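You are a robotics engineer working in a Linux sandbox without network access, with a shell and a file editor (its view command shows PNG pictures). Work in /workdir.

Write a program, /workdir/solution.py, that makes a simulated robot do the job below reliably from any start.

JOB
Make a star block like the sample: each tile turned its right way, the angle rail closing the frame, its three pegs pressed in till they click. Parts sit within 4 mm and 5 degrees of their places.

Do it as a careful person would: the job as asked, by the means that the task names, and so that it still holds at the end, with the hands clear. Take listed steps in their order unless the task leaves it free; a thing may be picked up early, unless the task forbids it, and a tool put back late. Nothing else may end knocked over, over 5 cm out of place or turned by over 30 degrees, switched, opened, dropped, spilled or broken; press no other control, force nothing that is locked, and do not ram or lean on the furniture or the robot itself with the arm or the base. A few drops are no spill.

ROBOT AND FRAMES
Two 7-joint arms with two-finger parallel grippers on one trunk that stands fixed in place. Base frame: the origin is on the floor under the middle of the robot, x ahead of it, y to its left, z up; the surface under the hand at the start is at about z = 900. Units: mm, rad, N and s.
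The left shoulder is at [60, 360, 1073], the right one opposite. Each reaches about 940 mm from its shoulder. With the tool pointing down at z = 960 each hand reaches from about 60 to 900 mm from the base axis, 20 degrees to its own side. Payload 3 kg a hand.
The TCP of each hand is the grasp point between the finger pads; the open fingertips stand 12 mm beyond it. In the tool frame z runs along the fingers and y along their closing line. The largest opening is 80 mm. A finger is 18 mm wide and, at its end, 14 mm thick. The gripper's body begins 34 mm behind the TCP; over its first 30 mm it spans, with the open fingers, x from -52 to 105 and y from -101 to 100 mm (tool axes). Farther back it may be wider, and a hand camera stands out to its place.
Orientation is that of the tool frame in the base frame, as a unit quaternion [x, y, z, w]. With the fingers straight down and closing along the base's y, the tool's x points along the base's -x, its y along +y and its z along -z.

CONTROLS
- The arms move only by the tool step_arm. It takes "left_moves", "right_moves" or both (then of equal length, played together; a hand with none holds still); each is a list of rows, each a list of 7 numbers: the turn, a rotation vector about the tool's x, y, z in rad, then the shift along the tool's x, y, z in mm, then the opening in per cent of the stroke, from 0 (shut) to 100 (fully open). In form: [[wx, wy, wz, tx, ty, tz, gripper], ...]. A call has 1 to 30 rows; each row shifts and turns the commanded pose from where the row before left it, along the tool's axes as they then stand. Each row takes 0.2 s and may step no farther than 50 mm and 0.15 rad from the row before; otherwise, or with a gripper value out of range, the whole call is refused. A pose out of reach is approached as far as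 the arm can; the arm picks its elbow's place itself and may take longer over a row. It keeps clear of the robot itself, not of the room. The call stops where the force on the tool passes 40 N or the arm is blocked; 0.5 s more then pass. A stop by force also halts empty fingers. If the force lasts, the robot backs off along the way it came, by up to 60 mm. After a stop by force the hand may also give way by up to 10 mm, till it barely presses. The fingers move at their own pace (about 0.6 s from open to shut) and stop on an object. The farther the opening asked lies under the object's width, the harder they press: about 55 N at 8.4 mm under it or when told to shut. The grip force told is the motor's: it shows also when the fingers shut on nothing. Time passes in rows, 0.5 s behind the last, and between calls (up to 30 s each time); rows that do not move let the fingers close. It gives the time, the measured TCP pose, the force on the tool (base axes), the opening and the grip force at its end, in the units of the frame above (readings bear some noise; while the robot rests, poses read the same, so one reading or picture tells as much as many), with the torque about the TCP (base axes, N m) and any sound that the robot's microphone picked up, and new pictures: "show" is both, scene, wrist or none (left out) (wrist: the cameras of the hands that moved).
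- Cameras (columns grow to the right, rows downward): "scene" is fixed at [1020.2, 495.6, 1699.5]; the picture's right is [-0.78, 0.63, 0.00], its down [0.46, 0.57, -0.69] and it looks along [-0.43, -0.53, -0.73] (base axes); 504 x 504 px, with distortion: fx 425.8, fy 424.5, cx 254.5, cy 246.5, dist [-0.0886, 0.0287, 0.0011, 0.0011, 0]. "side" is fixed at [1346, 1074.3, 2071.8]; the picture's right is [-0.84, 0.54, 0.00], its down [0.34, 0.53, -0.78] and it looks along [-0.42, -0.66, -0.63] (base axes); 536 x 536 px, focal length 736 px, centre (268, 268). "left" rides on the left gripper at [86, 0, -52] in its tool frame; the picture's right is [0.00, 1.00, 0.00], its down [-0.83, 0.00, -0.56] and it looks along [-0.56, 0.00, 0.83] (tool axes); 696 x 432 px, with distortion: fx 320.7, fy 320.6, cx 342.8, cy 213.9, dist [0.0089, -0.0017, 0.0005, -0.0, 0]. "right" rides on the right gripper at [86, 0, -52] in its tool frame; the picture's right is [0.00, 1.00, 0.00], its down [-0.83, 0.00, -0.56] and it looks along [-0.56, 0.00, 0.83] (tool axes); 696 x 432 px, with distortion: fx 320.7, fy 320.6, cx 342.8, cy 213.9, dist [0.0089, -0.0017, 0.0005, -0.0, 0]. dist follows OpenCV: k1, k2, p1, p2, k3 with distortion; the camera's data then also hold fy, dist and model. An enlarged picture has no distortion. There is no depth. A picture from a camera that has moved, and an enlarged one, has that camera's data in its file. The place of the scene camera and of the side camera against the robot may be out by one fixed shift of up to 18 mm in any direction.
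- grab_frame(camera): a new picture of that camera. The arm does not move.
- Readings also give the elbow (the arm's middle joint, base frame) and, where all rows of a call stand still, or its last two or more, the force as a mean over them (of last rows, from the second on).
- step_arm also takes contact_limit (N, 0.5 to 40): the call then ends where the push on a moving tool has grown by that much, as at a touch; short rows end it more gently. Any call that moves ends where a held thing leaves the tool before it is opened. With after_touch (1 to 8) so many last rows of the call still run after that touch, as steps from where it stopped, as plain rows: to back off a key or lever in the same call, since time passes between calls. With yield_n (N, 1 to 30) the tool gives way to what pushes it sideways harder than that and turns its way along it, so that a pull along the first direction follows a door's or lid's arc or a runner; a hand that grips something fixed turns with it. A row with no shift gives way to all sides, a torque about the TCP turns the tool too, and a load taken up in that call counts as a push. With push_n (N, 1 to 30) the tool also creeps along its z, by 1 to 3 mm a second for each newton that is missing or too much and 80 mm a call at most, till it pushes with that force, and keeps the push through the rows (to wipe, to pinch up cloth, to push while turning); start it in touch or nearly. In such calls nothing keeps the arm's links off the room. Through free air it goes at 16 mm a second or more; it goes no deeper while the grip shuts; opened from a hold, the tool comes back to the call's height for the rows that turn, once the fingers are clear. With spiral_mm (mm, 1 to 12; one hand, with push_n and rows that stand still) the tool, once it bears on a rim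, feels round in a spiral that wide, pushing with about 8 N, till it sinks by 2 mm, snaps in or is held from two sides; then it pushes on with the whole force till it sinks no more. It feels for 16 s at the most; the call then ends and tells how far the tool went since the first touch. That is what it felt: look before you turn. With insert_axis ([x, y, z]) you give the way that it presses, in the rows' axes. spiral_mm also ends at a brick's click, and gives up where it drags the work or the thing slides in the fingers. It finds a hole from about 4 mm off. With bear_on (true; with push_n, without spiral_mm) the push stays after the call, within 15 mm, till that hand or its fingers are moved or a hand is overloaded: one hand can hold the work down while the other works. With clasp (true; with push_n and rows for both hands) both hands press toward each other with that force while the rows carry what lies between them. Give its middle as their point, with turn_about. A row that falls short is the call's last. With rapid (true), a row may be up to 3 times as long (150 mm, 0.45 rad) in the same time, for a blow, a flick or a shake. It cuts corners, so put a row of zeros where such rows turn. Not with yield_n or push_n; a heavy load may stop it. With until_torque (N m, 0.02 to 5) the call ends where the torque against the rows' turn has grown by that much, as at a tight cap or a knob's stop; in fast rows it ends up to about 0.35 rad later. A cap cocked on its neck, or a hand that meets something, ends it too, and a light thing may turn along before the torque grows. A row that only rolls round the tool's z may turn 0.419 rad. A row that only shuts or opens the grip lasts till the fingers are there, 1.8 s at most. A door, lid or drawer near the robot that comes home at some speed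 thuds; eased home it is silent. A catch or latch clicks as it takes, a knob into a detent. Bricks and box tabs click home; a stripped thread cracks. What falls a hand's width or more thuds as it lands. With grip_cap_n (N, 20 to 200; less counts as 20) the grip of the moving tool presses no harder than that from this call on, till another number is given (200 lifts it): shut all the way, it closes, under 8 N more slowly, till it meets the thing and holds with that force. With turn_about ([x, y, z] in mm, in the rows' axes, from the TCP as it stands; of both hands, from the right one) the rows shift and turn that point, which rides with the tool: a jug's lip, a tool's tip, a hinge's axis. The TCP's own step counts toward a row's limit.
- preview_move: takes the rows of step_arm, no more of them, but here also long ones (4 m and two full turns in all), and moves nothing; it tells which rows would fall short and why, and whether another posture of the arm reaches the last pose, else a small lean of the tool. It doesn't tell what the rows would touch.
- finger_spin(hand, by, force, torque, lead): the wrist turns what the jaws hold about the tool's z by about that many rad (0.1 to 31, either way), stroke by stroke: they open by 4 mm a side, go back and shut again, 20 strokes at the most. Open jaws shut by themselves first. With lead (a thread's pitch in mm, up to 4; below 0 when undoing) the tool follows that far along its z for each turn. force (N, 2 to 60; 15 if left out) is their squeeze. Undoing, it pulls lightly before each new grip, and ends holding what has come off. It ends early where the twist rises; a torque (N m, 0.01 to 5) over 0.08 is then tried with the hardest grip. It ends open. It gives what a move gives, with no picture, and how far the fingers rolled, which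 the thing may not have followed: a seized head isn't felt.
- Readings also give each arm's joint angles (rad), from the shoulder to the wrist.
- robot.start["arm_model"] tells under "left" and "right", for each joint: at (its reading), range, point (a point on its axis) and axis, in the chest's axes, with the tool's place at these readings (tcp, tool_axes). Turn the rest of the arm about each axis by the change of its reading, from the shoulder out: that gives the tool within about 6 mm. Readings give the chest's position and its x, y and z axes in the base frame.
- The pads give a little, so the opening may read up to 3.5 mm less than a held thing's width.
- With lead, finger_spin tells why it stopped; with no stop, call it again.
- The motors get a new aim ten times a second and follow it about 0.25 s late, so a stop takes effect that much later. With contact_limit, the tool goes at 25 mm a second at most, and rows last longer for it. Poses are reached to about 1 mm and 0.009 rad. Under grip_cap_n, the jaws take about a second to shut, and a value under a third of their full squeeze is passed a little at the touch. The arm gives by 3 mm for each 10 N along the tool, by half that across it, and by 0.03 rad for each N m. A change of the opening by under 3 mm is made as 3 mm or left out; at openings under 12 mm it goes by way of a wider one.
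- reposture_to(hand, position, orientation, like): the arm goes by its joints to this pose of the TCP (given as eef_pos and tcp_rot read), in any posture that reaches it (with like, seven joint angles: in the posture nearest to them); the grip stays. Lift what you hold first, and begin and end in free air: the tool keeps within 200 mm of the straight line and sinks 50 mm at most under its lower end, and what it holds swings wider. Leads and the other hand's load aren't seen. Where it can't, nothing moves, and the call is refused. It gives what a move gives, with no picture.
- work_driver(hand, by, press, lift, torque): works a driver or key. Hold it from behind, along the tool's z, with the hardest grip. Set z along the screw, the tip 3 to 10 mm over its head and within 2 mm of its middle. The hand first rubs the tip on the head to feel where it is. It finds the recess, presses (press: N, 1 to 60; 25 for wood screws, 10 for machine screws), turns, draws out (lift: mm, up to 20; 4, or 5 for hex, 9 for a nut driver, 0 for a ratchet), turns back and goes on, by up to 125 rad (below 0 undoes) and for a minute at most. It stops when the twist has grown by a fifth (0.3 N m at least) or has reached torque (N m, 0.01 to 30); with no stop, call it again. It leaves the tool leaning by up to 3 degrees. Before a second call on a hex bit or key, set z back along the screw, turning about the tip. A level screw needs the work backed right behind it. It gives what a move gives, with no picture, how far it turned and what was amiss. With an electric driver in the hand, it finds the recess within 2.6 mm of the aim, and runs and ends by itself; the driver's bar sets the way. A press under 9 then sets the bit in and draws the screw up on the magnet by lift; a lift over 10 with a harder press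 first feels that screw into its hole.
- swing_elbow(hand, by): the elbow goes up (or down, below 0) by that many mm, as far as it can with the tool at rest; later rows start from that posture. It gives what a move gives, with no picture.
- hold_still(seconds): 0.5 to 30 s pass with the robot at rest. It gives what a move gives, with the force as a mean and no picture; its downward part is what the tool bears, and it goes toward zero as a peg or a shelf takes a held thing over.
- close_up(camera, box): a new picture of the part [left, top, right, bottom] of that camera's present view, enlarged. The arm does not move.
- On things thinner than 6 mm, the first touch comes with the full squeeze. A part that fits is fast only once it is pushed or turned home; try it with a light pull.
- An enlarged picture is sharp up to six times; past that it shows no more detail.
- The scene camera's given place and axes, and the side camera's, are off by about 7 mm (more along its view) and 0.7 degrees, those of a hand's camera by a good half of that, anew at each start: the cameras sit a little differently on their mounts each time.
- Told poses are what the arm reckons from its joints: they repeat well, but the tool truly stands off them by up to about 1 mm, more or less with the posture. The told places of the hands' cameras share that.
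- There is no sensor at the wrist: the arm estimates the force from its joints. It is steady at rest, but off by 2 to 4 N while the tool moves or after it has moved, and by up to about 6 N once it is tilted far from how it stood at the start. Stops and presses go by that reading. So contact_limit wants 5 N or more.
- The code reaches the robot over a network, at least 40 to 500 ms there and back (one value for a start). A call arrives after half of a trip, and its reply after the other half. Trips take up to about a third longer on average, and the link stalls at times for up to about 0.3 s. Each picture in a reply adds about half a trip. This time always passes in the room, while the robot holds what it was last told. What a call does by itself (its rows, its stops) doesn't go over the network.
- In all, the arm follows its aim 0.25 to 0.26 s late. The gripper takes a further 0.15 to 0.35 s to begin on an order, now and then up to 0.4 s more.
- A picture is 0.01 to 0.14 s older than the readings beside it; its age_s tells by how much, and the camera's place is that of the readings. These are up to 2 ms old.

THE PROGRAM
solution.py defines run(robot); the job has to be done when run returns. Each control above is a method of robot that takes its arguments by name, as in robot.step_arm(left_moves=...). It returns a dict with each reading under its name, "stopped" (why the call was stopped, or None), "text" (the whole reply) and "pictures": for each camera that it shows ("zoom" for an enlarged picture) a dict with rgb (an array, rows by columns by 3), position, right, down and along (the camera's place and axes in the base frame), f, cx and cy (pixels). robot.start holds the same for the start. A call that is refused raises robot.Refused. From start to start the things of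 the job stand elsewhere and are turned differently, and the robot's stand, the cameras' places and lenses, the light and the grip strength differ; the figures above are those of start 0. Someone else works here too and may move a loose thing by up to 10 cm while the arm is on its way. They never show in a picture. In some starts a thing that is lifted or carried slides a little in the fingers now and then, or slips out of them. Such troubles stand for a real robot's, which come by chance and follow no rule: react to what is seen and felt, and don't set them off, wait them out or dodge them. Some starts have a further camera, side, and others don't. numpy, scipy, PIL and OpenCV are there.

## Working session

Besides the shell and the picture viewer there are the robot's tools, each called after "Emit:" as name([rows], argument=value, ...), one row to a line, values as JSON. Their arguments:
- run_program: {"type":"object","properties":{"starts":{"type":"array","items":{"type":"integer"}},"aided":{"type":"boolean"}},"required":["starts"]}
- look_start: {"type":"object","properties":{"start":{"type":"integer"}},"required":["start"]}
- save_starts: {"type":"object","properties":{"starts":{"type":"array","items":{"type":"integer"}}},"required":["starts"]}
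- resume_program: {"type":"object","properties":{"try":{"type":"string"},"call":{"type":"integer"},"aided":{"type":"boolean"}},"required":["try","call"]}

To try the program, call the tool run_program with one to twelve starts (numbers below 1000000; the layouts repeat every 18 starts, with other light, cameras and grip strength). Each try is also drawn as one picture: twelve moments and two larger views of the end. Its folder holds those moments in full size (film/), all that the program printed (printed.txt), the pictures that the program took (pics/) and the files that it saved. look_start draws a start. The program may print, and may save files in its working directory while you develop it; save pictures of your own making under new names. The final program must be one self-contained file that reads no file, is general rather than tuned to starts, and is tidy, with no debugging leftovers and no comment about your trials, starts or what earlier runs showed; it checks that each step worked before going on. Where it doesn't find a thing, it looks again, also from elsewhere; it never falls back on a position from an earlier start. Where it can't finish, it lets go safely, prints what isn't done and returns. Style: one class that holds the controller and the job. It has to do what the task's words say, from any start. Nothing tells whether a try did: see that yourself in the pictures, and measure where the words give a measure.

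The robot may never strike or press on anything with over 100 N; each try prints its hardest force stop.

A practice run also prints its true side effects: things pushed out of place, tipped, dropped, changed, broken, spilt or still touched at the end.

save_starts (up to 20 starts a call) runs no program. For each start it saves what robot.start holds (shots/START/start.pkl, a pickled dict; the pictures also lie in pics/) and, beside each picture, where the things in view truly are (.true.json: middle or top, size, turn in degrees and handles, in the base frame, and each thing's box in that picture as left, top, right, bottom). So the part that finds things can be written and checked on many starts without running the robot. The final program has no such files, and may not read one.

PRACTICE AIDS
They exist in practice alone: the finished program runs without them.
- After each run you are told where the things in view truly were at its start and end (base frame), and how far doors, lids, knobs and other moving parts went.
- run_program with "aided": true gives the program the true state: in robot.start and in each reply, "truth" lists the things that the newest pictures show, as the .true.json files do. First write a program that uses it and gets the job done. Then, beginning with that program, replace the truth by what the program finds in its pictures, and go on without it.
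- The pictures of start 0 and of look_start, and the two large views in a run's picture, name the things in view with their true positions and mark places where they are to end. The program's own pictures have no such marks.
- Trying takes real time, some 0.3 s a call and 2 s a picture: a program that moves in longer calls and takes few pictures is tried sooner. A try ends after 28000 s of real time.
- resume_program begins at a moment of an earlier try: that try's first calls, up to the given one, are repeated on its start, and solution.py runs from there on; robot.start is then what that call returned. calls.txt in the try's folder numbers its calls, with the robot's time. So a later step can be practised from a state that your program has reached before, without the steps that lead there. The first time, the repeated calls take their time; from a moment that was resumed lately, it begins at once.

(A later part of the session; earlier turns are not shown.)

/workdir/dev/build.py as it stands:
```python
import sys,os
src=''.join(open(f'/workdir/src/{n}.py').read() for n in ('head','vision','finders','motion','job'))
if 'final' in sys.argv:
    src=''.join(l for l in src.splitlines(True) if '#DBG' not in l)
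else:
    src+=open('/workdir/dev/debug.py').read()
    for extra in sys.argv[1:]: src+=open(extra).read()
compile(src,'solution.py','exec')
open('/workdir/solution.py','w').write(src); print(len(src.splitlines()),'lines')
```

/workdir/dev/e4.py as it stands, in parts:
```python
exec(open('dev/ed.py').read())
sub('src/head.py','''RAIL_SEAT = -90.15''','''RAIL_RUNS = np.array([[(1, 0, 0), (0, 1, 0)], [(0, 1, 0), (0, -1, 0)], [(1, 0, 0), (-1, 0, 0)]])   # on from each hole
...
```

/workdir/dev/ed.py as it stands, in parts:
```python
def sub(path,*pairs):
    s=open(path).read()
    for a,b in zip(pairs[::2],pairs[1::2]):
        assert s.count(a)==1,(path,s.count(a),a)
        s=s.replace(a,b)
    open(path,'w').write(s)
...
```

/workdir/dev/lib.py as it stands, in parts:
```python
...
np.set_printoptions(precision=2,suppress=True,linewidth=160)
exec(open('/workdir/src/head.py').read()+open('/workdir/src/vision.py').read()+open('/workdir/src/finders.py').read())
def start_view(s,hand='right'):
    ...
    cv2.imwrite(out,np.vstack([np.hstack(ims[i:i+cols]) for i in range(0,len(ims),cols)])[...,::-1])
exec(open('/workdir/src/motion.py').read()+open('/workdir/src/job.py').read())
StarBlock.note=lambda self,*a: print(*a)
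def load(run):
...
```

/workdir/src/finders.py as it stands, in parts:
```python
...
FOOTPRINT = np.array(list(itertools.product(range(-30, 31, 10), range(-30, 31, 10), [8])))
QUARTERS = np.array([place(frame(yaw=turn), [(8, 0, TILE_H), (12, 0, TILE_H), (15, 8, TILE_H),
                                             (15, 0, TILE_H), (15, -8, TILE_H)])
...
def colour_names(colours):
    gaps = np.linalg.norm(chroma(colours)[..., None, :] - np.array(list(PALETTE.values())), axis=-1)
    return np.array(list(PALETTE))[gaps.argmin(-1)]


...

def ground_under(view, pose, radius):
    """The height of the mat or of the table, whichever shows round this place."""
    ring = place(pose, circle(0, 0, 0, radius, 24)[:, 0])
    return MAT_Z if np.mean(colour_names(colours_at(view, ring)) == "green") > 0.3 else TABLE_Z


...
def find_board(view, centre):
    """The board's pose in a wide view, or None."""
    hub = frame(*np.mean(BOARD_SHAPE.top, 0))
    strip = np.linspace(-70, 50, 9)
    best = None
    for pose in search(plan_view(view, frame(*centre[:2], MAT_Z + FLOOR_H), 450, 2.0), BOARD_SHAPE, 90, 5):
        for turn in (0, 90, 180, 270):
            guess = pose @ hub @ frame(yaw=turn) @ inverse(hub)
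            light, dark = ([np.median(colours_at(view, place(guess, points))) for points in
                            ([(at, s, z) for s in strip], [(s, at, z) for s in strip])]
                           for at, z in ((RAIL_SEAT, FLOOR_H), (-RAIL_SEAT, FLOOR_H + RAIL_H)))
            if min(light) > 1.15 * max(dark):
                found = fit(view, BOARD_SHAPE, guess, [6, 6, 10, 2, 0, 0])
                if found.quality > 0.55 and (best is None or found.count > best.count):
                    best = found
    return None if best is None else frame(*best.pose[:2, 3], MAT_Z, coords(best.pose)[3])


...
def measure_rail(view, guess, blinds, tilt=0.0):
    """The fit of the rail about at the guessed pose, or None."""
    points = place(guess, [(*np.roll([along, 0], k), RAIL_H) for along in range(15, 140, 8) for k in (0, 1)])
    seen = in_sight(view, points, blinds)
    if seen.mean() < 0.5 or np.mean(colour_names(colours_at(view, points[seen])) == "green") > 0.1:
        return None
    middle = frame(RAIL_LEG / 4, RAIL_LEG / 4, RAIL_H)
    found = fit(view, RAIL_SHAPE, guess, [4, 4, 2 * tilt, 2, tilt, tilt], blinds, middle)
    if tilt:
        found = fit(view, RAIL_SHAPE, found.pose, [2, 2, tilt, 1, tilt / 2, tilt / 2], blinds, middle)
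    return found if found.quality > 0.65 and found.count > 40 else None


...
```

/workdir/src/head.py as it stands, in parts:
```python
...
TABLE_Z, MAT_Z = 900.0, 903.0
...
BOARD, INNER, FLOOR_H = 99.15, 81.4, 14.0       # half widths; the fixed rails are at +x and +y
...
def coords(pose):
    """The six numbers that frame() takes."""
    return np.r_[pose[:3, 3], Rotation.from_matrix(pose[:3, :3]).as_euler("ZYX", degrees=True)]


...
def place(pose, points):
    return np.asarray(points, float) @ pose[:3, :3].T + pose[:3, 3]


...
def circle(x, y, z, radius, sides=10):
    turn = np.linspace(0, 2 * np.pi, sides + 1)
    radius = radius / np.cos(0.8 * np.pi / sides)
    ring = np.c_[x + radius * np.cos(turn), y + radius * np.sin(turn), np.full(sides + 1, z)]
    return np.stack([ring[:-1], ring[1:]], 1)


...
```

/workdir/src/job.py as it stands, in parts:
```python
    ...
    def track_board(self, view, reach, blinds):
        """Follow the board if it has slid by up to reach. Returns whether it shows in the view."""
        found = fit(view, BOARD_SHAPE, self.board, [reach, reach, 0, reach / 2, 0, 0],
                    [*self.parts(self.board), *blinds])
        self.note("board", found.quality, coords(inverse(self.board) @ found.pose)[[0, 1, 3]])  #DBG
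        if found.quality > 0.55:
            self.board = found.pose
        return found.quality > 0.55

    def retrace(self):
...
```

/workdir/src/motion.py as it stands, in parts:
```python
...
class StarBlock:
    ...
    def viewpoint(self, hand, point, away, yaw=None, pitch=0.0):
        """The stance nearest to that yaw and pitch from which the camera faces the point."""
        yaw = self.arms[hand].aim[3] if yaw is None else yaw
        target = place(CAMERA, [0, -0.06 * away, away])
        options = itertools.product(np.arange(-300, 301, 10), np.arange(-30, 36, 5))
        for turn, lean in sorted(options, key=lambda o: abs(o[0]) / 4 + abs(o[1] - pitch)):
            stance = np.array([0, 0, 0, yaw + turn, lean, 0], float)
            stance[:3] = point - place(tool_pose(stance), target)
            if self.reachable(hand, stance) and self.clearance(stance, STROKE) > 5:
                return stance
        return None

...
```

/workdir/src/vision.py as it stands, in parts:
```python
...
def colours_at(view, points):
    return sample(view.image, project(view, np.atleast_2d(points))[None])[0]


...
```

View /workdir/dev/a.png

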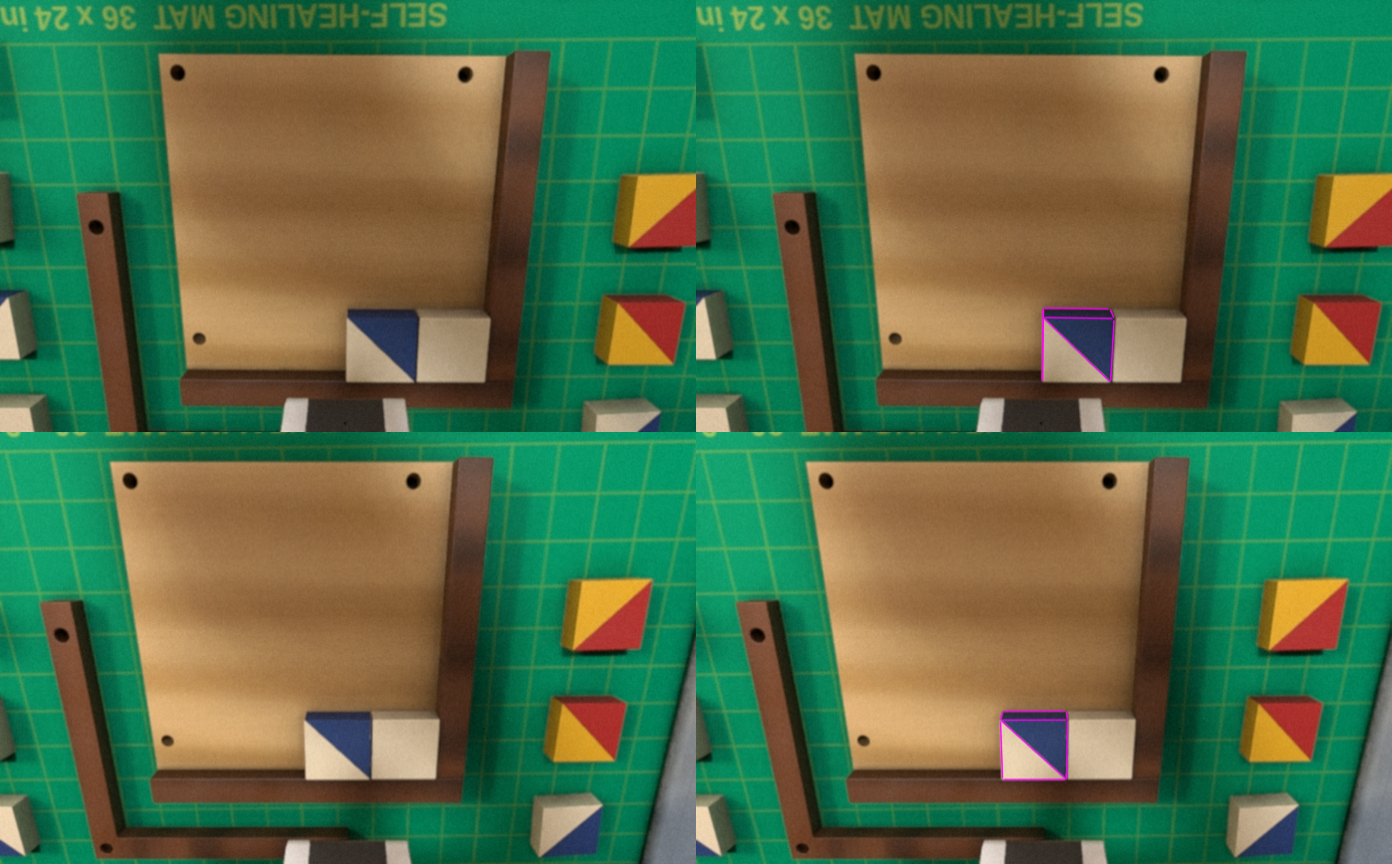

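```bash
cd /workdir && python3 - <<'EOF'
exec(open('dev/ed.py').read())
sub('src/motion.py','[0, -0.06 * away, away]','[0, -0.11 * away, away]')
sub('src/finders.py','''def ground_under(view, pose, radius):
    """The height of the mat or of the table, whichever shows round this place."""
    ring = place(pose, circle(0, 0, 0, radius, 24)[:, 0])
    return MAT_Z if np.mean(colour_names(colours_at(view, ring)) == "green") > 0.3 else TABLE_Z
''','''def mat_share(view, points):
    """At how many of the points the picture shows the green mat."""
    return np.mean(colour_names(colours_at(view, points)) == "green")


def ground_under(view, pose, radius):
    """The height of the mat or of the table, whichever shows round this place."""
    return MAT_Z if mat_share(view, place(pose, circle(0, 0, 0, radius, 24)[:, 0])) > 0.3 else TABLE_Z
''',
'np.mean(colour_names(colours_at(view, points[seen])) == "green") > 0.1','mat_share(view, points[seen]) > 0.1',
'''            if min(light) > 1.15 * max(dark):
''','''            if min(light) > 1.15 * max(dark) and mat_share(view, place(guess, BOARD_FACE)) < 0.06:
''',
'''QUARTERS = np''','''BOARD_FACE = np.array(list(itertools.product(range(-90, 91, 20), range(-90, 91, 20), [FLOOR_H])))
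QUARTERS = np''')
sub('src/job.py','''        if found.quality > 0.55:
            self.board = found.pose
        return found.quality > 0.55
''','''        shows = found.quality > 0.7 and mat_share(view, place(found.pose, BOARD_FACE)) < 0.04
        if shows:
            self.board = found.pose
        return shows
''')
EOF
cat > dev/t34.py <<'EOF'
exec(open('/workdir/dev/lib.py').read())
for run,ks in (('019_start4',(74,)),('019_start5',(78,)),('019_start6',(74,)),('019_start0',(76,96)),('019_start16',(79,89))):
    g=load(run)
    for k in ks:
        v,j=g(k); b=find_board(v,j.board[:3,3]); print(run,k,v.image.shape,v.focal[0],None if b is None else coords(b))
for run in ('019_start4','019_start5','019_start6','019_start0','019_start16','019_start1'):
    g=load(run); v,j=g(0); print(coords(find_board(v,(700,-175))))
    sh=[]
    for k in range(18,g.n):
        v,j=g(k)
        if v.focal[0]>330 and np.linalg.norm(v.eye[:2]-j.board[:2,3])<120 and 230<v.eye[2]-917<300: sh.append(mat_share(v,place(j.board,BOARD_FACE)))
    print(run,np.array(sh))
EOF
python3 dev/t34.py
```

```text
019_start4 74 (432, 696, 3) 320.7 None
019_start5 78 (432, 696, 3) 320.7 None
019_start6 74 (432, 696, 3) 320.7 None
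019_start0 76 (432, 696, 3) 320.7 None
019_start0 96 (432, 696, 3) 320.7 None
019_start16 79 (432, 696, 3) 320.7 [ 751.36 -208.78  903.     -9.      0.      0.  ]
019_start16 89 (432, 696, 3) 320.7 None
[663.26 -74.29 903.    -0.52   0.     0.  ]
019_start4 [0.   0.   0.   0.   0.   0.   0.   0.   0.   0.   0.   0.   0.   0.   0.   0.   0.   0.   0.   0.   0.   0.46]
[763.19 -74.3  903.     0.56   0.     0.  ]
019_start5 []
[ 715.5  -226.4   903.     -0.01    0.      0.  ]
019_start6 [0.   0.   0.   0.   0.   0.   0.   0.   0.   0.   0.   0.   0.   0.   0.   0.   0.   0.   0.   0.   0.   0.   0.46]
[ 761.78 -180.78  903.      0.02    0.      0.  ]
019_start0 [0.  0.  0.  0.  0.  0.  0.  0.  0.  0.  0.  0.  0.  0.  0.  0.  0.  0.6 0.6]
[ 754.88 -231.4   903.     -0.26    0.      0.  ]
019_start16 [0.   0.   0.   0.   0.   0.   0.   0.   0.   0.   0.   0.   0.   0.   0.   0.   0.   0.   0.   0.   0.   0.   0.   0.1  0.11 0.   0.5  0.5 ]
[ 664.43 -128.14  903.     -0.28    0.      0.  ]
019_start1 [0. 0. 0. 0. 0. 0. 0. 0. 0. 0. 0. 0. 0. 0. 0. 0. 0. 0.]
```

```bash
cd /workdir && python3 dev/build.py
```

```text
1930 lines
```

Emit:
run_program(starts=[0,5,16,1,7,10])

```text
start 0: the program ran to its end; ended at 980 s after 547 calls; force stops 0; side effects: none; picture: runs/020_start0/film.png
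truly, at the start (base frame, mm): tile board middle [765.0, -175.0, 917.0], turned -90.0 degrees; plain tile middle [557.0, -441.0, 908.0], turned -61.0 degrees; triangle tile middle [562.0, -108.0, 908.0], turned 87.0 degrees; triangle tile middle [894.0, 5.0, 911.0], turned 4.0 degrees; plain tile middle [574.0, 38.0, 908.0], turned 177.0 degrees; triangle tile middle [894.0, -396.0, 911.0], turned -90.0 degrees; triangle tile middle [746.0, 5.0, 911.0], turned 2.0 degrees; triangle tile middle [820.0, 5.0, 911.0], turned 91.0 degrees; triangle tile middle [581.0, -25.0, 908.0], turned -71.0 degrees; triangle tile middle [564.0, -174.0, 908.0], turned 15.0 degrees; triangle tile middle [672.0, -396.0, 911.0], turned -178.0 degrees; triangle tile middle [569.0, -341.0, 908.0], turned -99.0 degrees; triangle tile middle [580.0, 107.0, 908.0], turned -174.0 degrees; plain tile middle [746.0, -396.0, 911.0], turned 175.0 degrees; triangle tile middle [584.0, -240.0, 908.0], turned -167.0 degrees; triangle tile middle [820.0, -396.0, 911.0], turned -180.0 degrees
truly, at the end (base frame, mm): tile board middle [765.0, -175.0, 917.0], turned -90.0 degrees; plain tile middle [705.0, -114.0, 925.0], turned 0.0 degrees; triangle tile middle [826.0, -154.0, 925.0], turned 90.0 degrees; triangle tile middle [706.0, -154.0, 925.0], turned 0.0 degrees; plain tile middle [826.0, -234.0, 925.0], turned 180.0 degrees; triangle tile middle [705.0, -194.0, 925.0], turned -90.0 degrees; triangle tile middle [746.0, -154.0, 925.0], turned 0.0 degrees; triangle tile middle [746.0, -194.0, 925.0], turned 90.0 degrees; triangle tile middle [786.0, -114.0, 925.0], turned -90.0 degrees; triangle tile middle [786.0, -235.0, 925.0], turned 0.0 degrees; triangle tile middle [786.0, -194.0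, 925.0], turned -180.0 degrees; triangle tile middle [786.0, -154.0, 925.0], turned -90.0 degrees; triangle tile middle [745.0, -114.0, 925.0], turned -180.0 degrees; plain tile middle [705.0, -234.0, 925.0], turned 180.0 degrees; triangle tile middle [746.0, -234.0, 925.0], turned 90.0 degrees; triangle tile middle [826.0, -194.0, 925.0], turned -180.0 degrees
Not done: I can't get all pegs into the rail. 16 of 16 tiles are laid, 0 of 3 pegs are in.
cpu 75

start 5: the program ran to its end; ended at 1050 s after 542 calls; force stops 0; side effects: none; picture: runs/020_start5/film.png
truly, at the start (base frame, mm): tile board middle [765.0, -75.0, 917.0], turned -90.0 degrees; plain tile middle [559.0, -350.0, 908.0], turned -116.0 degrees; triangle tile middle [559.0, 0.0, 908.0], turned 90.0 degrees; triangle tile middle [894.0, 105.0, 911.0], turned 4.0 degrees; plain tile middle [567.0, 136.0, 908.0], turned -39.0 degrees; triangle tile middle [894.0, -296.0, 911.0], turned -90.0 degrees; triangle tile middle [746.0, 105.0, 911.0], turned 2.0 degrees; triangle tile middle [820.0, 105.0, 911.0], turned 91.0 degrees; triangle tile middle [579.0, 64.0, 908.0], turned -89.0 degrees; triangle tile middle [558.0, -73.0, 908.0], turned -7.0 degrees; triangle tile middle [672.0, -296.0, 911.0], turned -178.0 degrees; triangle tile middle [553.0, -268.0, 908.0], turned -79.0 degrees; triangle tile middle [567.0, 203.0, 908.0], turned 180.0 degrees; plain tile middle [746.0, -296.0, 911.0], turned 175.0 degrees; triangle tile middle [566.0, -147.0, 908.0], turned 174.0 degrees; triangle tile middle [820.0, -296.0, 911.0], turned -180.0 degrees
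truly, at the end (base frame, mm): tile board middle [766.0, -75.0, 917.0], turned -90.0 degrees; plain tile middle [827.0, -134.0, 925.0], turned -90.0 degrees; triangle tile middle [827.0, -54.0, 925.0], turned 90.0 degrees; triangle tile middle [706.0, -54.0, 925.0], turned 1.0 degrees; plain tile middle [705.0, -14.0, 925.0], turned 1.0 degrees; triangle tile middle [705.0, -95.0, 925.0], turned -89.0 degrees; triangle tile middle [746.0, -54.0, 925.0], turned 0.0 degrees; triangle tile middle [746.0, -94.0, 925.0], turned 90.0 degrees; triangle tile middle [786.0, -14.0, 925.0], turned -90.0 degrees; triangle tile middle [787.0, -135.0, 925.0], turned 0.0 degrees; triangle tile middle [787.0, -95.0, 925.0], turned -180.0 degrees; triangle tile middle [786.0, -54.0, 925.0], turned -89.0 degrees; triangle tile middle [827.0, -94.0, 925.0], turned -180.0 degrees; plain tile middle [707.0, -135.0, 925.0], turned -89.0 degrees; triangle tile middle [746.0, -14.0, 925.0], turned -180.0 degrees; triangle tile middle [747.0, -134.0, 925.0], turned 90.0 degrees
Done: the tiles are laid like the sample, the rail closes the frame and the pegs are home.
cpu 68

start 16: the program ran to its end; ended at 1099 s after 545 calls; force stops 0; side effects: none; picture: runs/020_start16/film.png
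truly, at the start (base frame, mm): tile board middle [765.0, -225.0, 917.0], turned -90.0 degrees; plain tile middle [559.0, -478.0, 908.0], turned -107.0 degrees; triangle tile middle [562.0, -171.0, 908.0], turned 103.0 degrees; triangle tile middle [894.0, -45.0, 911.0], turned 4.0 degrees; plain tile middle [556.0, -28.0, 908.0], turned -173.0 degrees; triangle tile middle [894.0, -446.0, 911.0], turned -90.0 degrees; triangle tile middle [746.0, -45.0, 911.0], turned 2.0 degrees; triangle tile middle [820.0, -45.0, 911.0], turned 91.0 degrees; triangle tile middle [563.0, -97.0, 908.0], turned -90.0 degrees; triangle tile middle [550.0, -253.0, 908.0], turned -4.0 degrees; triangle tile middle [672.0, -446.0, 911.0], turned -178.0 degrees; triangle tile middle [552.0, -382.0, 908.0], turned -87.0 degrees; triangle tile middle [571.0, 68.0, 908.0], turned 175.0 degrees; plain tile middle [746.0, -446.0, 911.0], turned 175.0 degrees; triangle tile middle [554.0, -318.0, 908.0], turned -166.0 degrees; triangle tile middle [820.0, -446.0, 911.0], turned -180.0 degrees
truly, at the end (base frame, mm): tile board middle [766.0, -225.0, 917.0], turned -90.0 degrees; plain tile middle [706.0, -285.0, 925.0], turned -90.0 degrees; triangle tile middle [827.0, -204.0, 925.0], turned 90.0 degrees; triangle tile middle [706.0, -204.0, 925.0], turned 0.0 degrees; plain tile middle [705.0, -164.0, 925.0], turned -180.0 degrees; triangle tile middle [705.0, -245.0, 925.0], turned -90.0 degrees; triangle tile middle [746.0, -204.0, 925.0], turned 0.0 degrees; triangle tile middle [746.0, -244.0, 925.0], turned 90.0 degrees; triangle tile middle [786.0, -164.0, 925.0], turned -90.0 degrees; triangle tile middle [787.0, -285.0, 925.0], turned 1.0 degrees; triangle tile middle [786.0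, -245.0, 925.0], turned 180.0 degrees; triangle tile middle [786.0, -204.0, 925.0], turned -90.0 degrees; triangle tile middle [745.0, -164.0, 925.0], turned -179.0 degrees; plain tile middle [827.0, -284.0, 925.0], turned -179.0 degrees; triangle tile middle [747.0, -285.0, 925.0], turned 90.0 degrees; triangle tile middle [827.0, -244.0, 925.0], turned -180.0 degrees
Done: the tiles are laid like the sample, the rail closes the frame and the pegs are home.
cpu 65

start 1: the program ran to its end; ended at 1086 s after 567 calls; force stops 0; side effects: none; picture: runs/020_start1/film.png
truly, at the start (base frame, mm): tile board middle [665.0, -125.0, 917.0], turned -90.0 degrees; plain tile middle [465.0, -372.0, 908.0], turned -88.0 degrees; triangle tile middle [459.0, -56.0, 908.0], turned 96.0 degrees; triangle tile middle [794.0, 55.0, 911.0], turned 4.0 degrees; plain tile middle [482.0, 70.0, 908.0], turned 174.0 degrees; triangle tile middle [794.0, -346.0, 911.0], turned -90.0 degrees; triangle tile middle [646.0, 55.0, 911.0], turned 2.0 degrees; triangle tile middle [720.0, 55.0, 911.0], turned 91.0 degrees; triangle tile middle [486.0, 12.0, 908.0], turned -90.0 degrees; triangle tile middle [466.0, -127.0, 908.0], turned 0.0 degrees; triangle tile middle [572.0, -346.0, 911.0], turned -178.0 degrees; triangle tile middle [471.0, -305.0, 908.0], turned -83.0 degrees; triangle tile middle [468.0, 195.0, 908.0], turned -165.0 degrees; plain tile middle [646.0, -346.0, 911.0], turned 175.0 degrees; triangle tile middle [457.0, -195.0, 908.0], turned 172.0 degrees; triangle tile middle [720.0, -346.0, 911.0], turned -180.0 degrees
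truly, at the end (base frame, mm): tile board middle [666.0, -125.0, 917.0], turned -90.0 degrees; plain tile middle [727.0, -184.0, 925.0], turned -90.0 degrees; triangle tile middle [727.0, -104.0, 925.0], turned 90.0 degrees; triangle tile middle [605.0, -104.0, 925.0], turned 0.0 degrees; plain tile middle [605.0, -64.0, 925.0], turned -180.0 degrees; triangle tile middle [647.0, -185.0, 925.0], turned 90.0 degrees; triangle tile middle [646.0, -105.0, 925.0], turned 0.0 degrees; triangle tile middle [646.0, -145.0, 925.0], turned 90.0 degrees; triangle tile middle [687.0, -64.0, 925.0], turned -90.0 degrees; triangle tile middle [687.0, -184.0, 925.0], turned 0.0 degrees; triangle tile middle [687.0, -144.0, 925.0], turned -180.0 degrees; triangle tile middle [687.0, -104.0, 925.0], turned -90.0 degrees; triangle tile middle [647.0, -65.0, 925.0], turned 180.0 degrees; plain tile middle [607.0, -185.0, 925.0], turned -90.0 degrees; triangle tile middle [727.0, -144.0, 925.0], turned -180.0 degrees; triangle tile middle [605.0, -144.0, 925.0], turned -90.0 degrees
Not done: I can't get all pegs into the rail. 16 of 16 tiles are laid, 0 of 3 pegs are in.
cpu 83

start 7: the program ran to its end; ended at 789 s after 437 calls; force stops 0; side effects: none; picture: runs/020_start7/film.png
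truly, at the start (base frame, mm): tile board middle [715.0, -175.0, 917.0], turned -90.0 degrees; plain tile middle [503.0, -445.0, 908.0], turned -94.0 degrees; triangle tile middle [531.0, -129.0, 908.0], turned 89.0 degrees; triangle tile middle [844.0, 5.0, 911.0], turned 4.0 degrees; plain tile middle [507.0, 47.0, 908.0], turned -174.0 degrees; triangle tile middle [844.0, -396.0, 911.0], turned -90.0 degrees; triangle tile middle [696.0, 5.0, 911.0], turned 2.0 degrees; triangle tile middle [770.0, 5.0, 911.0], turned 91.0 degrees; triangle tile middle [521.0, -54.0, 908.0], turned -118.0 degrees; triangle tile middle [518.0, -197.0, 908.0], turned 2.0 degrees; triangle tile middle [622.0, -396.0, 911.0], turned -178.0 degrees; triangle tile middle [509.0, -327.0, 908.0], turned -79.0 degrees; triangle tile middle [509.0, 110.0, 908.0], turned -169.0 degrees; plain tile middle [696.0, -396.0, 911.0], turned 175.0 degrees; triangle tile middle [531.0, -255.0, 908.0], turned -180.0 degrees; triangle tile middle [770.0, -396.0, 911.0], turned -180.0 degrees
truly, at the end (base frame, mm): tile board middle [716.0, -175.0, 917.0], turned -90.0 degrees; plain tile middle [778.0, -235.0, 925.0], turned -90.0 degrees; triangle tile middle [778.0, -154.0, 925.0], turned 90.0 degrees; triangle tile middle [657.0, -194.0, 925.0], turned -90.0 degrees; plain tile middle [657.0, -114.0, 925.0], turned -180.0 degrees; triangle tile middle [656.0, -154.0, 925.0], turned 0.0 degrees; triangle tile middle [697.0, -154.0, 925.0], turned 0.0 degrees; triangle tile middle [697.0, -194.0, 925.0], turned 90.0 degrees; triangle tile middle [737.0, -114.0, 925.0], turned -90.0 degrees; triangle tile middle [738.0, -236.0, 925.0], turned 0.0 degrees; triangle tile middle [738.0,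 -195.0, 925.0], turned -180.0 degrees; triangle tile middle [738.0, -154.0, 925.0], turned -90.0 degrees; triangle tile middle [698.0, -235.0, 925.0], turned 90.0 degrees; plain tile middle [658.0, -235.0, 925.0], turned 180.0 degrees; triangle tile middle [697.0, -114.0, 925.0], turned -180.0 degrees; triangle tile middle [778.0, -194.0, 925.0], turned -180.0 degrees
Done: the tiles are laid like the sample, the rail closes the frame and the pegs are home.
cpu 42

start 10: the program ran to its end; ended at 982 s after 501 calls; force stops 0; side effects: none; picture: runs/020_start10/film.png
truly, at the start (base frame, mm): tile board middle [665.0, -75.0, 917.0], turned -90.0 degrees; plain tile middle [465.0, -334.0, 908.0], turned -79.0 degrees; triangle tile middle [475.0, -17.0, 908.0], turned 92.0 degrees; triangle tile middle [794.0, 105.0, 911.0], turned 4.0 degrees; plain tile middle [480.0, 120.0, 908.0], turned -167.0 degrees; triangle tile middle [794.0, -296.0, 911.0], turned -90.0 degrees; triangle tile middle [646.0, 105.0, 911.0], turned 2.0 degrees; triangle tile middle [720.0, 105.0, 911.0], turned 91.0 degrees; triangle tile middle [465.0, 44.0, 908.0], turned -84.0 degrees; triangle tile middle [455.0, -87.0, 908.0], turned -14.0 degrees; triangle tile middle [572.0, -296.0, 911.0], turned -178.0 degrees; triangle tile middle [487.0, -273.0, 908.0], turned -94.0 degrees; triangle tile middle [454.0, 203.0, 908.0], turned -163.0 degrees; plain tile middle [646.0, -296.0, 911.0], turned 175.0 degrees; triangle tile middle [475.0, -196.0, 908.0], turned -156.0 degrees; triangle tile middle [720.0, -296.0, 911.0], turned -180.0 degrees
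truly, at the end (base frame, mm): tile board middle [666.0, -75.0, 917.0], turned -90.0 degrees; plain tile middle [605.0, -14.0, 925.0], turned 0.0 degrees; triangle tile middle [727.0, -54.0, 925.0], turned 90.0 degrees; triangle tile middle [606.0, -95.0, 925.0], turned -90.0 degrees; plain tile middle [727.0, -135.0, 925.0], turned -180.0 degrees; triangle tile middle [647.0, -135.0, 925.0], turned 90.0 degrees; triangle tile middle [646.0, -54.0, 925.0], turned 0.0 degrees; triangle tile middle [646.0, -95.0, 925.0], turned 90.0 degrees; triangle tile middle [686.0, -14.0, 925.0], turned -90.0 degrees; triangle tile middle [687.0, -135.0, 925.0], turned 0.0 degrees; triangle tile middle [686.0, -94.0, 925.0], turned -180.0 degrees; triangle tile middle [687.0, -54.0, 925.0], turned -90.0 degrees; triangle tile middle [727.0, -94.0, 925.0], turned -180.0 degrees; plain tile middle [607.0, -135.0, 925.0], turned -90.0 degrees; triangle tile middle [645.0, -14.0, 925.0], turned -180.0 degrees; triangle tile middle [606.0, -54.0, 925.0], turned 0.0 degrees
Done: the tiles are laid like the sample, the rail closes the frame and the pegs are home.
cpu 58
```

```bash
cd /workdir && cat > dev/lg.sh <<'EOF'
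#!/bin/bash
# dev/lg.sh RUN [n] : the unusual lines of a log
grep -v "hold \(0.9\|1.0\)\|  down\|grasp .* False\|board 0.9\|board 1.0\|push \[\|seat (.*) \[\|take .*\] [01]\.[0-9]*$\|cal \|mount\|sample\|SOUND\|STOP .* force on the tool ch\|it sank and bears again, or is held fro \[" /workdir/runs/$1/log.txt | head -${2:-60} | cut -c1-${3:-170}
EOF
chmod +x dev/lg.sh; for s in 0 1; do echo == $s; dev/lg.sh 020_start$s 48; done
```

```text
== 0
   60 p11 c28 survey -60 -150 10 ['plain', 'blue'] False True
   65 p12 c30 survey -90 190 12 ['plain', 'blue'] False True
   69 p13 c32 survey -190 380 12 ['plain', 'blue'] False True
   73 p14 c34 survey 100 160 12 ['plain', 'blue'] False True
   77 p15 c36 survey 100 -200 14 ['plain', 'blue'] True True
   82 p16 c38 survey -200 -150 18 [] True True
  235 p31 c125   hold 0.86 25 [-0.0 0.2 -1.4 0.0 -0.9 -0.0]
  561 p61 c314 fetch right [890.9 -394.5 921.6 -45.1 -20.0 0.0] [581.3 -238.0 918.6 -45.1 -20.0 0.0]
  640 p70 c366 rail [866.6 -320.3 919.5 179.9 5.0 0.0] [0.1 -0.5 0.0 0.0 0.0 0.0]
  661 p72 c378   rail seat 0.91 [18.4 2.2 11.8 2.4 18.6 8.8]
  671 p73 c384   rail seat 0.91 [-0.4 2.0 3.6 2.1 -0.4 -2.0]
  686 p74 c390   rail seat 0.88 [-0.4 1.1 -0.7 1.1 -0.4 1.3]
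  696 p75 c396   rail seat 0.84 [-0.8 -0.8 -0.7 -0.8 -0.8 -0.8]
  704 p77 c400 fallen [760.9 -208.1 941.0 -173.0 -80.8 -0.6 155.1]
  712 p79 c404 fallen [761.4 -208.2 941.0 -172.1 -81.1 -1.1 161.6]
  714 p80 c406 fallen [785.9 -187.4 941.3 -60.0 -83.9 2.3 153.0]
  718 p81 c408 fallen
  724 p82 c410 fallen
  726 p83 c412 fallen
  729 p84 c414 fallen
  736 p86 c418 fallen [754.9 -219.3 941.4 88.2 -84.9 6.8 149.4]
  738 p87 c420 fallen [785.1 -185.1 941.3 -60.6 -87.6 3.5 157.4]
  742 p88 c422 fallen
  748 p89 c424 fallen
  750 p90 c426 fallen
  752 p91 c428 fallen
  759 p93 c432 fallen [754.5 -214.8 940.9 82.8 -86.2 -1.6 165.2]
  761 p94 c434 fallen [764.9 -208.6 941.2 -173.0 -80.4 -1.8 164.9]
  766 p95 c436 fallen
  771 p96 c438 fallen
  774 p97 c440 fallen
  776 p98 c442 fallen
  784 p99 c445 peg right [754.7 -213.6 949.7 -98.7 50.0 0.0] None 0.29 19 0.98
  786 p100 c447 fallen
  788 p101 c449 fallen
  794 p102 c451 fallen [807.3 -183.3 941.0 170.2 -87.2 6.4 157.9] [778.4 -149.9 941.5 -112.6 -82.9 1.4 156.4]
  794 p102 c451 fetch right [800.1 -182.8 948.2 176.6 -5.0 0.0] [591.4 -249.1 914.8 131.6 -1.8 0.3]
  799 p103 c453 peg right [800.1 -182.8 948.2 176.6 -5.0 0.0] None 0.41 26 0.82
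  808 p104 c456 fallen
  810 p105 c458 fallen
  817 p106 c460 fallen
  819 p107 c462 fallen
  825 p109 c466 fallen [761.8 -208.6 941.1 -172.5 -81.4 -1.8 157.3]
  834 p111 c470 fallen [754.3 -215.0 940.9 82.8 -84.7 -3.6 165.4]
  836 p112 c472 fallen [764.6 -209.4 941.2 -172.3 -81.0 -2.0 156.0]
  840 p113 c474 fallen
  846 p114 c476 fallen
  848 p115 c478 fallen
== 1
   66 p11 c28 survey -60 -150 11 ['plain', 'blue'] False True
   72 p12 c30 survey -90 190 13 ['blue'] False True
   76 p13 c32 survey -190 380 13 ['blue'] False True
   80 p14 c34 survey 100 160 13 ['blue'] False True
   84 p15 c36 survey 100 -200 16 ['blue'] True True
   89 p16 c38 survey -200 -150 18 [] True True
  315 p36 c162 unwind right [2.7 -0.7 -2.1 1.8 -0.7 1.1 -0.7]
  593 p63 c318 survey -60 -150 2 ['blue'] True True
  598 p64 c320 survey -90 190 2 ['blue'] True True
  601 p65 c322 survey -190 380 2 ['blue'] True True
  605 p66 c324 survey 100 160 2 ['blue'] True True
  609 p67 c326 survey 100 -200 4 [] True True
  693 p76 c371 rail [768.3 -268.4 918.8 179.8 0.0 0.0] [-0.4 0.9 0.0 0.1 0.0 0.0]
  715 p78 c383   rail seat 0.95 [18.7 1.0 9.7 1.2 19.0 10.0]
  728 p79 c389   rail seat 0.94 [0.6 1.2 -1.3 1.3 0.6 3.2]
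  737 p80 c395   rail seat 0.98 [0.1 0.4 1.9 0.4 0.1 -1.5]
  750 p81 c401   rail seat 0.88 [-0.7 -0.0 -0.8 -0.0 -0.7 -0.0]
  758 p83 c405 fallen
  760 p84 c407 fallen
  763 p85 c409 fallen
  767 p86 c411 fallen
  769 p87 c413 fallen [668.4 -157.8 941.2 -175.6 -89.2 6.1 162.0]
  775 p88 c415 peg right [667.2 -158.0 950.8 190.5 -30.0 0.0] None 0.17 12 0.55
  784 p89 c418 fallen
  786 p90 c420 fallen
  790 p91 c422 fallen [668.3 -156.2 941.3 -175.2 -89.0 4.4 162.0]
  797 p92 c424 peg right [667.2 -156.4 950.8 189.3 -30.0 -0.0] None 0.17 12 0.55
  805 p93 c427 fallen
  808 p94 c429 fallen
  812 p95 c431 fallen [668.0 -156.3 941.2 -172.6 -86.0 1.3 158.0] [634.5 -127.6 941.3 97.3 -82.9 -1.3 155.6] [676.6 -86.9 941.2 -97.4 -86.5 -1.6 152.4] [636.5 -88.1 940.6
  818 p96 c433 peg right [634.4 -126.4 949.7 -84.0 50.0 0.0] None 0.17 11 0.96
  822 p97 c435 fallen
  825 p98 c437 fallen
  827 p99 c439 fallen
  830 p100 c441 fallen [645.0 -115.5 940.7 -22.6 -84.1 2.0 164.0] [659.8 -163.9 941.0 -72.7 -89.8 157.5 156.0]
  833 p101 c443 fallen
  835 p102 c445 fallen [691.2 -136.3 941.1 -60.2 -84.9 3.3 140.5]
  839 p102 c446 STOP right  [684.8 -35.1 995.0 81.0 50.0 -0.0] [-20.1 -11.4 0.8 -0.4 0.1 0.4]
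  839 p102 c446 peg right [676.4 -88.1 950.0 81.0 50.0 0.0] False 0.57 30 0.84
  844 p103 c448 fallen
  847 p104 c450 fallen
  849 p105 c452 fallen
  853 p106 c454 fallen [636.4 -125.3 941.3 96.8 -88.3 3.0 159.3] [635.1 -83.6 941.2 -91.8 -81.5 -4.8 139.3]
  856 p107 c456 fallen
  858 p108 c458 fallen
  862 p109 c460 peg right [646.1 -115.9 949.3 159.5 50.0 0.0] None 0.20 13 0.88
  868 p110 c462 fallen
  871 p111 c464 fallen
```

```bash
cd /workdir && for s in 5 16 7 10; do echo == $s; dev/lg.sh 020_start$s 90 150 | sed -n '/ rail \[/,$p' ; done
```

```text
== 5
  832 p86 c432 rail [869.8 -217.5 920.2 180.3 10.0 0.0] [-0.8 2.6 0.0 0.2 0.0 0.0]
  853 p88 c444   rail seat 0.96 [18.9 2.4 11.3 2.6 19.1 10.0]
  869 p89 c450   rail seat 0.84 [-0.0 3.1 0.5 3.1 -0.0 2.5]
  880 p90 c456   rail seat 0.86 [-0.3 -0.6 1.1 -0.6 -0.3 -2.0]
  895 p91 c462   rail seat 0.96 [-0.6 -0.7 -0.5 -0.7 -0.6 -0.9]
  901 p93 c466 peg right [578.7 266.9 938.1 34.8 -5.0 -0.0] [-0.7 1.2 0.0 -0.0 0.0 0.0] 0.94 45 0.95
  915 p94 c475   aim 2 0.74 [1.3 -0.2 0.8 -0.0 0.1 -0.3] 0.94 15 [-0.0 -0.7]
  919 p94 c478   lower [1.1 -0.0 -12.7 0.0 -0.2 0.1] [2.9 0.9 2.4]
  923 p95 c482   stands 11.00 0.82 51 1.00
  931 p95 c484   press right [827.9 -163.2 957.7 0.0 0.0 0.0] 1 0.20 [-2.1 0.2 24.1]
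  935 p96 c487   rail seat 0.92 [-0.0 -0.8 -0.3 -0.8 -0.0 -0.6]
  948 p98 c492 peg left [573.9 314.2 938.8 5.0 -10.0 -0.0] [1.4 -0.9 0.0 0.0 0.0 0.0] 0.90 43 1.00
  961 p99 c501   aim 0 0.74 [-0.4 -0.1 -0.5 -0.0 0.2 -0.3] 1.00 16 [-0.6 -0.4]
  966 p99 c504   lower [1.7 -0.1 -11.8 0.2 -0.4 0.4] [3.7 -1.0 3.0]
  970 p100 c508   stands 11.00 0.86 55 1.00
  985 p100 c511   press right [676.4 -165.1 957.7 0.0 0.0 0.0] 1 -0.60 [0.4 -1.2 3.1]
  986 p100 c512 unwind right [2.5 -0.8 -1.9 1.7 -0.8 1.2 0.8]
 1004 p102 c519 peg left [570.8 361.9 937.4 5.0 0.0 0.0] [0.4 -1.5 0.0 0.0 0.0 0.0] 0.97 56 1.00
 1017 p103 c528   aim 1 0.85 [-0.9 -0.1 0.4 -0.0 -0.3 -0.1] 0.94 15 [1.1 -0.4]
 1021 p103 c531   lower [0.7 -0.1 -10.0 0.0 -0.1 0.4] [1.1 -2.4 6.5]
 1022 p103 c532 STOP left  [676.7 -14.3 951.3 0.7 0.3 -0.1] [0.7 -0.1 3.9 0.0 -0.1 0.4]
 1024 p103 c533 STOP left  [677.4 -14.4 990.2 0.7 0.2 0.3] [-0.3 0.3 -3.7 0.0 0.0 0.0]
 1025 p104 c535   stands 11.00 0.94 58 1.00
 1033 p104 c537   press left [674.6 -13.8 957.7 -0.0 0.0 0.0] 1 0.20 [-5.1 2.1 25.6]
 1043 p105 c541 verify [0.8 -0.0 0.1 0.3 0.5 0.1 0.4 0.3 0.9 0.5 0.7 0.5 0.5 0.3 1.0 0.1] 0.89 [-0.4 -0.6 -0.0 -0.6 -0.4 -0.9]
== 16
  756 p74 c375 rail [866.3 -370.5 919.5 180.0 5.0 0.0] [-0.2 -0.7 0.0 -0.1 0.0 0.0]
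  768 p75 c381   hold 0.83 34 [-0.0 0.2 6.1 0.0 -1.0 -0.0]
  780 p76 c387   rail seat 0.89 [19.7 1.1 12.3 1.3 19.8 8.5]
  794 p77 c393   rail seat 0.96 [0.4 0.5 2.5 0.5 0.4 -1.6]
  807 p78 c399   rail seat 0.72 [-0.8 0.0 -0.4 0.0 -0.8 -0.3]
  816 p80 c403 fallen
  819 p81 c405 fallen
  821 p82 c407 fallen
  826 p83 c409 fallen
  828 p84 c411 fallen
  831 p85 c413 fallen
  846 p87 c418 fallen
  849 p88 c420 fallen
  851 p89 c422 fallen
  855 p90 c424 fallen
  858 p91 c426 fallen
  861 p92 c428 fallen
  876 p94 c433 fallen
  878 p95 c435 fallen [763.1 -260.9 941.2 -172.6 -83.0 -1.5 161.5]
  889 p97 c439 fallen
  892 p98 c441 fallen
  894 p99 c443 fallen
  898 p100 c445 fallen
  901 p101 c447 fallen
  904 p102 c449 fallen
  920 p104 c454 fallen
  922 p105 c456 fallen
  925 p106 c458 fallen
  929 p107 c460 fallen
  932 p108 c462 fallen
  934 p109 c464 fallen
  950 p111 c469 survey -60 -150 0 [] True False
  954 p112 c471 survey -90 190 0 [] True True
  963 p114 c475 peg right [569.0 150.1 937.4 -1.8 0.0 0.0] [-0.7 -0.5 0.0 -0.0 0.0 0.0] 0.97 56 1.00
  979 p115 c484   aim 2 0.82 [-0.4 -0.1 0.6 0.0 -0.5 0.2] 0.88 14 [-0.6 -0.2]
  984 p115 c487   lower [0.7 -0.3 -11.5 -0.0 -0.1 0.0] [1.9 0.5 4.3]
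  990 p116 c491   stands 11.00 0.97 58 1.00
  998 p116 c493   press right [826.4 -316.3 957.7 0.0 0.0 0.0] 1 -0.80 [-7.1 0.8 23.2]
 1001 p117 c496   rail seat 0.70 [-0.5 0.2 -0.3 0.2 -0.5 -0.0]
 1010 p119 c500 peg right [570.4 197.2 937.4 -1.8 0.0 0.0] [-0.3 -0.5 0.0 -0.0 0.0 0.0] 0.93 54 1.00
 1026 p120 c509   aim 0 0.74 [-0.4 -0.7 1.2 0.0 -0.1 -0.9] 0.94 15 [-0.4 0.2]
 1031 p120 c512   lower [0.6 0.3 -11.3 0.1 -0.2 -0.1] [2.9 2.7 6.2]
 1036 p121 c516   stands 11.00 0.95 57 1.00
 1045 p121 c518   press right [674.8 -317.0 957.7 0.0 0.0 0.0] 1 -0.60 [-0.7 0.3 4.4]
 1054 p123 c523 peg right [571.8 244.5 937.4 -1.7 0.0 0.0] [-0.2 -0.0 0.0 0.0 0.0 0.0] 0.97 56 1.00
 1070 p124 c532   aim 1 0.83 [0.6 0.2 1.0 0.0 -0.1 0.6] 0.94 15 [0.3 0.6]
 1076 p124 c535   lower [1.2 0.2 -10.9 -0.0 -0.4 -0.3] [2.9 1.1 5.7]
 1077 p124 c536 STOP right  [674.1 -164.9 950.7 0.1 0.1 0.6] [1.1 0.1 3.1 -0.0 -0.4 -0.3]
 1079 p124 c537 STOP right  [675.2 -164.8 988.8 0.1 -0.3 0.3] [-0.6 -0.6 -3.2 -0.0 0.5 0.2]
 1080 p125 c539   stands 11.00 0.95 57 1.00
 1089 p125 c541   press right [674.5 -165.6 957.7 0.0 0.0 0.0] 1 -0.90 [-0.1 0.6 3.9]
 1092 p126 c544 board 0.88 [0.3 0.1 0.0]
 1092 p126 c544 verify [0.3 -0.3 0.1 -0.0 -0.0 0.1 0.2 0.1 0.8 0.1 0.3 -0.1 0.5 -0.0 0.5 0.0] 0.59 [-0.7 -0.4 -0.7 -0.4 -0.7 -0.5]
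== 7
  608 p67 c337 rail [817.1 -318.1 918.8 179.9 0.0 0.0] [0.0 0.3 0.0 -0.0 0.0 0.0]
  628 p69 c349   rail seat 0.94 [17.6 3.3 10.7 3.4 17.7 10.2]
  641 p70 c355   rail seat 0.84 [0.3 3.3 0.1 3.3 0.3 3.5]
  650 p71 c361   rail seat 0.80 [-0.1 -0.1 0.0 -0.1 -0.1 -0.2]
  658 p73 c365 peg right [526.1 206.1 937.4 10.7 0.0 0.0] [1.1 0.9 0.0 0.0 0.0 0.0] 0.91 53 1.00
  672 p74 c374   aim 2 0.82 [0.7 -0.0 0.9 0.0 0.2 0.8] 1.00 16 [0.4 0.0]
  676 p74 c377   lower [1.1 -0.6 -10.7 -0.1 -0.2 -0.0] [1.5 -1.1 5.5]
  678 p74 c378 STOP right  [776.7 -263.1 950.8 15.0 -0.2 0.8] [1.1 -0.6 3.2 -0.1 -0.2 0.1]
  681 p75 c381   stands 11.00 0.95 59 1.00
  689 p75 c383   press right [777.1 -263.9 957.7 0.0 0.0 0.0] 1 -0.90 [-6.8 -1.9 27.0]
  691 p76 c386   rail seat 0.70 [-0.2 -0.2 -0.0 -0.2 -0.2 -0.3]
  698 p78 c390 peg right [517.4 252.7 937.4 10.7 0.0 0.0] [0.8 0.3 0.0 -0.0 0.0 0.0] 0.95 55 1.00
  712 p79 c399   aim 0 0.79 [2.2 0.2 0.6 0.0 0.3 0.0] 0.94 15 [0.6 0.1]
  717 p79 c402   lower [0.9 0.3 -12.7 0.1 -0.4 -0.1] [3.2 1.4 3.8]
  722 p80 c406   stands 11.00 0.73 45 1.00
  730 p80 c408   press right [625.8 -264.3 957.7 0.0 0.0 0.0] 1 -0.70 [-4.1 -1.7 4.9]
  743 p82 c414 peg left [508.8 299.1 937.4 10.7 0.0 0.0] [2.3 -0.9 0.0 -0.0 0.0 0.0] 0.90 52 1.00
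  756 p83 c423   aim 1 0.71 [1.2 -0.2 0.1 -0.0 -0.1 0.2] 1.00 16 [1.1 -1.2]
  761 p83 c426   lower [0.9 -0.2 -11.3 -0.1 -0.3 0.0] [0.9 2.1 4.0]
  765 p84 c430   stands 11.00 0.93 56 1.00
  773 p84 c432   press left [625.6 -112.9 957.7 -0.0 0.0 0.0] 1 0.20 [-6.5 6.9 26.6]
  784 p85 c436 board 0.87 [0.8 0.3 0.1]
  784 p85 c436 verify [0.4 0.0 0.3 0.2 0.0 0.3 0.4 1.2 0.4 0.1 0.0 0.4 0.1 0.7 -0.2 0.2] 0.68 [0.4 0.1 0.5 0.1 0.4 0.0]
== 10
  660 p68 c343 rail [766.9 -219.4 918.8 180.1 0.0 0.0] [0.1 -0.1 0.0 -0.0 0.0 0.0]
  682 p70 c355   rail seat 0.97 [18.1 2.5 10.3 2.7 18.4 10.4]
  696 p71 c361   rail seat 0.92 [0.5 2.5 1.9 2.5 0.5 1.1]
  705 p72 c367   rail seat 0.99 [0.2 0.1 1.1 0.1 0.2 -0.7]
  718 p73 c373   rail seat 0.96 [-0.6 -0.2 -1.1 -0.2 -0.6 0.3]
  727 p75 c377 fallen
  730 p76 c379 fallen [667.0 -108.8 941.0 -157.2 -89.4 -10.8 144.5]
  740 p76 c381 STOP right  [700.0 -101.9 1011.2 191.9 -30.0 0.0] [-13.4 -5.1 0.0 0.2 0.2 -0.1]
  740 p76 c381 peg right [665.8 -109.1 950.6 191.9 -30.0 0.0] False 0.55 21 0.89
  748 p77 c384 fallen
  752 p78 c386 fallen
  756 p79 c388 fallen [641.0 -66.3 941.1 -22.0 -80.4 1.3 165.7] [675.2 -39.1 941.1 -97.3 -82.7 -1.4 157.8] [659.2 -119.3 941.3 82.8 -82.7 1.6 150.6]
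  762 p80 c390 peg right [659.3 -118.2 949.7 -95.6 50.0 0.0] None 0.20 13 0.95
  766 p81 c392 fallen
  769 p82 c394 fallen
  774 p83 c396 fallen [667.1 -107.4 941.2 -176.6 -89.3 5.5 158.0]
  777 p83 c397 STOP right  [681.8 4.2 1003.6 81.3 40.0 0.0] [-21.8 -12.7 -0.9 -0.0 0.1 -0.0]
  777 p83 c397 peg right [675.0 -40.2 949.9 81.3 40.0 0.0] False 0.40 20 0.89
  782 p84 c399 fallen
  786 p85 c401 fallen
  787 p86 c403 fallen
  792 p87 c405 fallen
  795 p88 c407 fallen [660.9 -119.9 941.3 81.5 -85.2 4.1 150.2]
  797 p89 c409 fallen
  803 p89 c410 STOP right  [700.5 -102.1 1011.4 189.0 -30.0 0.0] [-12.8 -4.5 -0.4 0.1 0.0 0.2]
  803 p89 c410 peg right [665.9 -107.6 950.8 189.0 -30.0 0.0] False 0.39 21 0.96
  812 p90 c413 fallen
  815 p91 c415 fallen
  820 p92 c417 fallen [665.7 -47.3 941.2 5.8 -86.0 5.2 158.7] [626.1 -69.8 941.0 -7.1 -82.6 4.7 155.0]
  823 p93 c419 fallen
  831 p95 c423 survey -60 -150 0 [] True False
  835 p96 c425 survey -90 190 0 [] True True
  844 p98 c429 peg right [455.5 273.1 937.4 -11.0 0.0 0.0] [-0.9 -0.3 0.0 -0.0 0.0 0.0] 0.98 57 1.00
  858 p99 c438   aim 2 0.74 [0.2 0.5 0.6 0.0 0.0 0.7] 0.88 14 [-0.6 -0.5]
  863 p99 c441   lower [0.3 0.8 -11.1 -0.0 -0.3 -0.3] [0.8 2.2 4.0]
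  868 p100 c445   stands 11.00 0.95 57 1.00
  876 p100 c447   press right [727.4 -165.3 957.7 0.0 0.0 0.0] 1 -0.70 [-7.7 -1.8 27.0]
  879 p101 c450   rail seat 0.83 [0.1 -0.4 -0.4 -0.4 0.1 0.2]
  887 p103 c454 peg right [464.6 319.7 937.4 -11.1 0.0 0.0] [-1.0 0.1 0.0 -0.0 0.0 0.0] 1.00 58 1.00
  901 p104 c463   aim 0 0.79 [1.5 0.5 -0.2 0.0 -0.4 0.6] 0.94 15 [-0.8 -0.0]
  906 p104 c466   lower [2.0 -0.9 -11.4 -0.4 -0.2 -0.5] [3.5 0.0 5.4]
  911 p105 c470   stands 11.00 0.94 58 1.00
  919 p105 c472   press right [575.8 -165.0 957.7 0.0 0.0 0.0] 1 -0.40 [-1.0 0.5 4.6]
  934 p107 c478 peg left [473.9 365.9 937.4 -11.0 0.0 0.0] [-0.8 -0.4 0.0 0.0 0.0 0.0] 1.00 58 1.00
  948 p108 c487   aim 1 0.85 [1.2 0.4 -0.4 0.0 -0.2 -0.1] 0.75 12 [0.2 0.1]
  954 p108 c490   lower [0.4 -0.7 -11.6 0.1 -0.2 -0.3] [-0.3 2.6 5.9]
  958 p109 c494   stands 11.00 0.92 55 1.00
  966 p109 c496   press left [575.9 -13.6 957.7 -0.0 0.0 0.0] 1 -0.10 [-0.8 -1.7 3.9]
  976 p110 c500 verify [-0.0 -0.1 0.1 0.8 0.1 0.0 nan 0.4 1.1 0.4 0.3 0.6 0.6 -0.0 0.8 0.6] 0.83 [-0.2 -0.3 -0.7 -0.3 -0.2 0.2]
```

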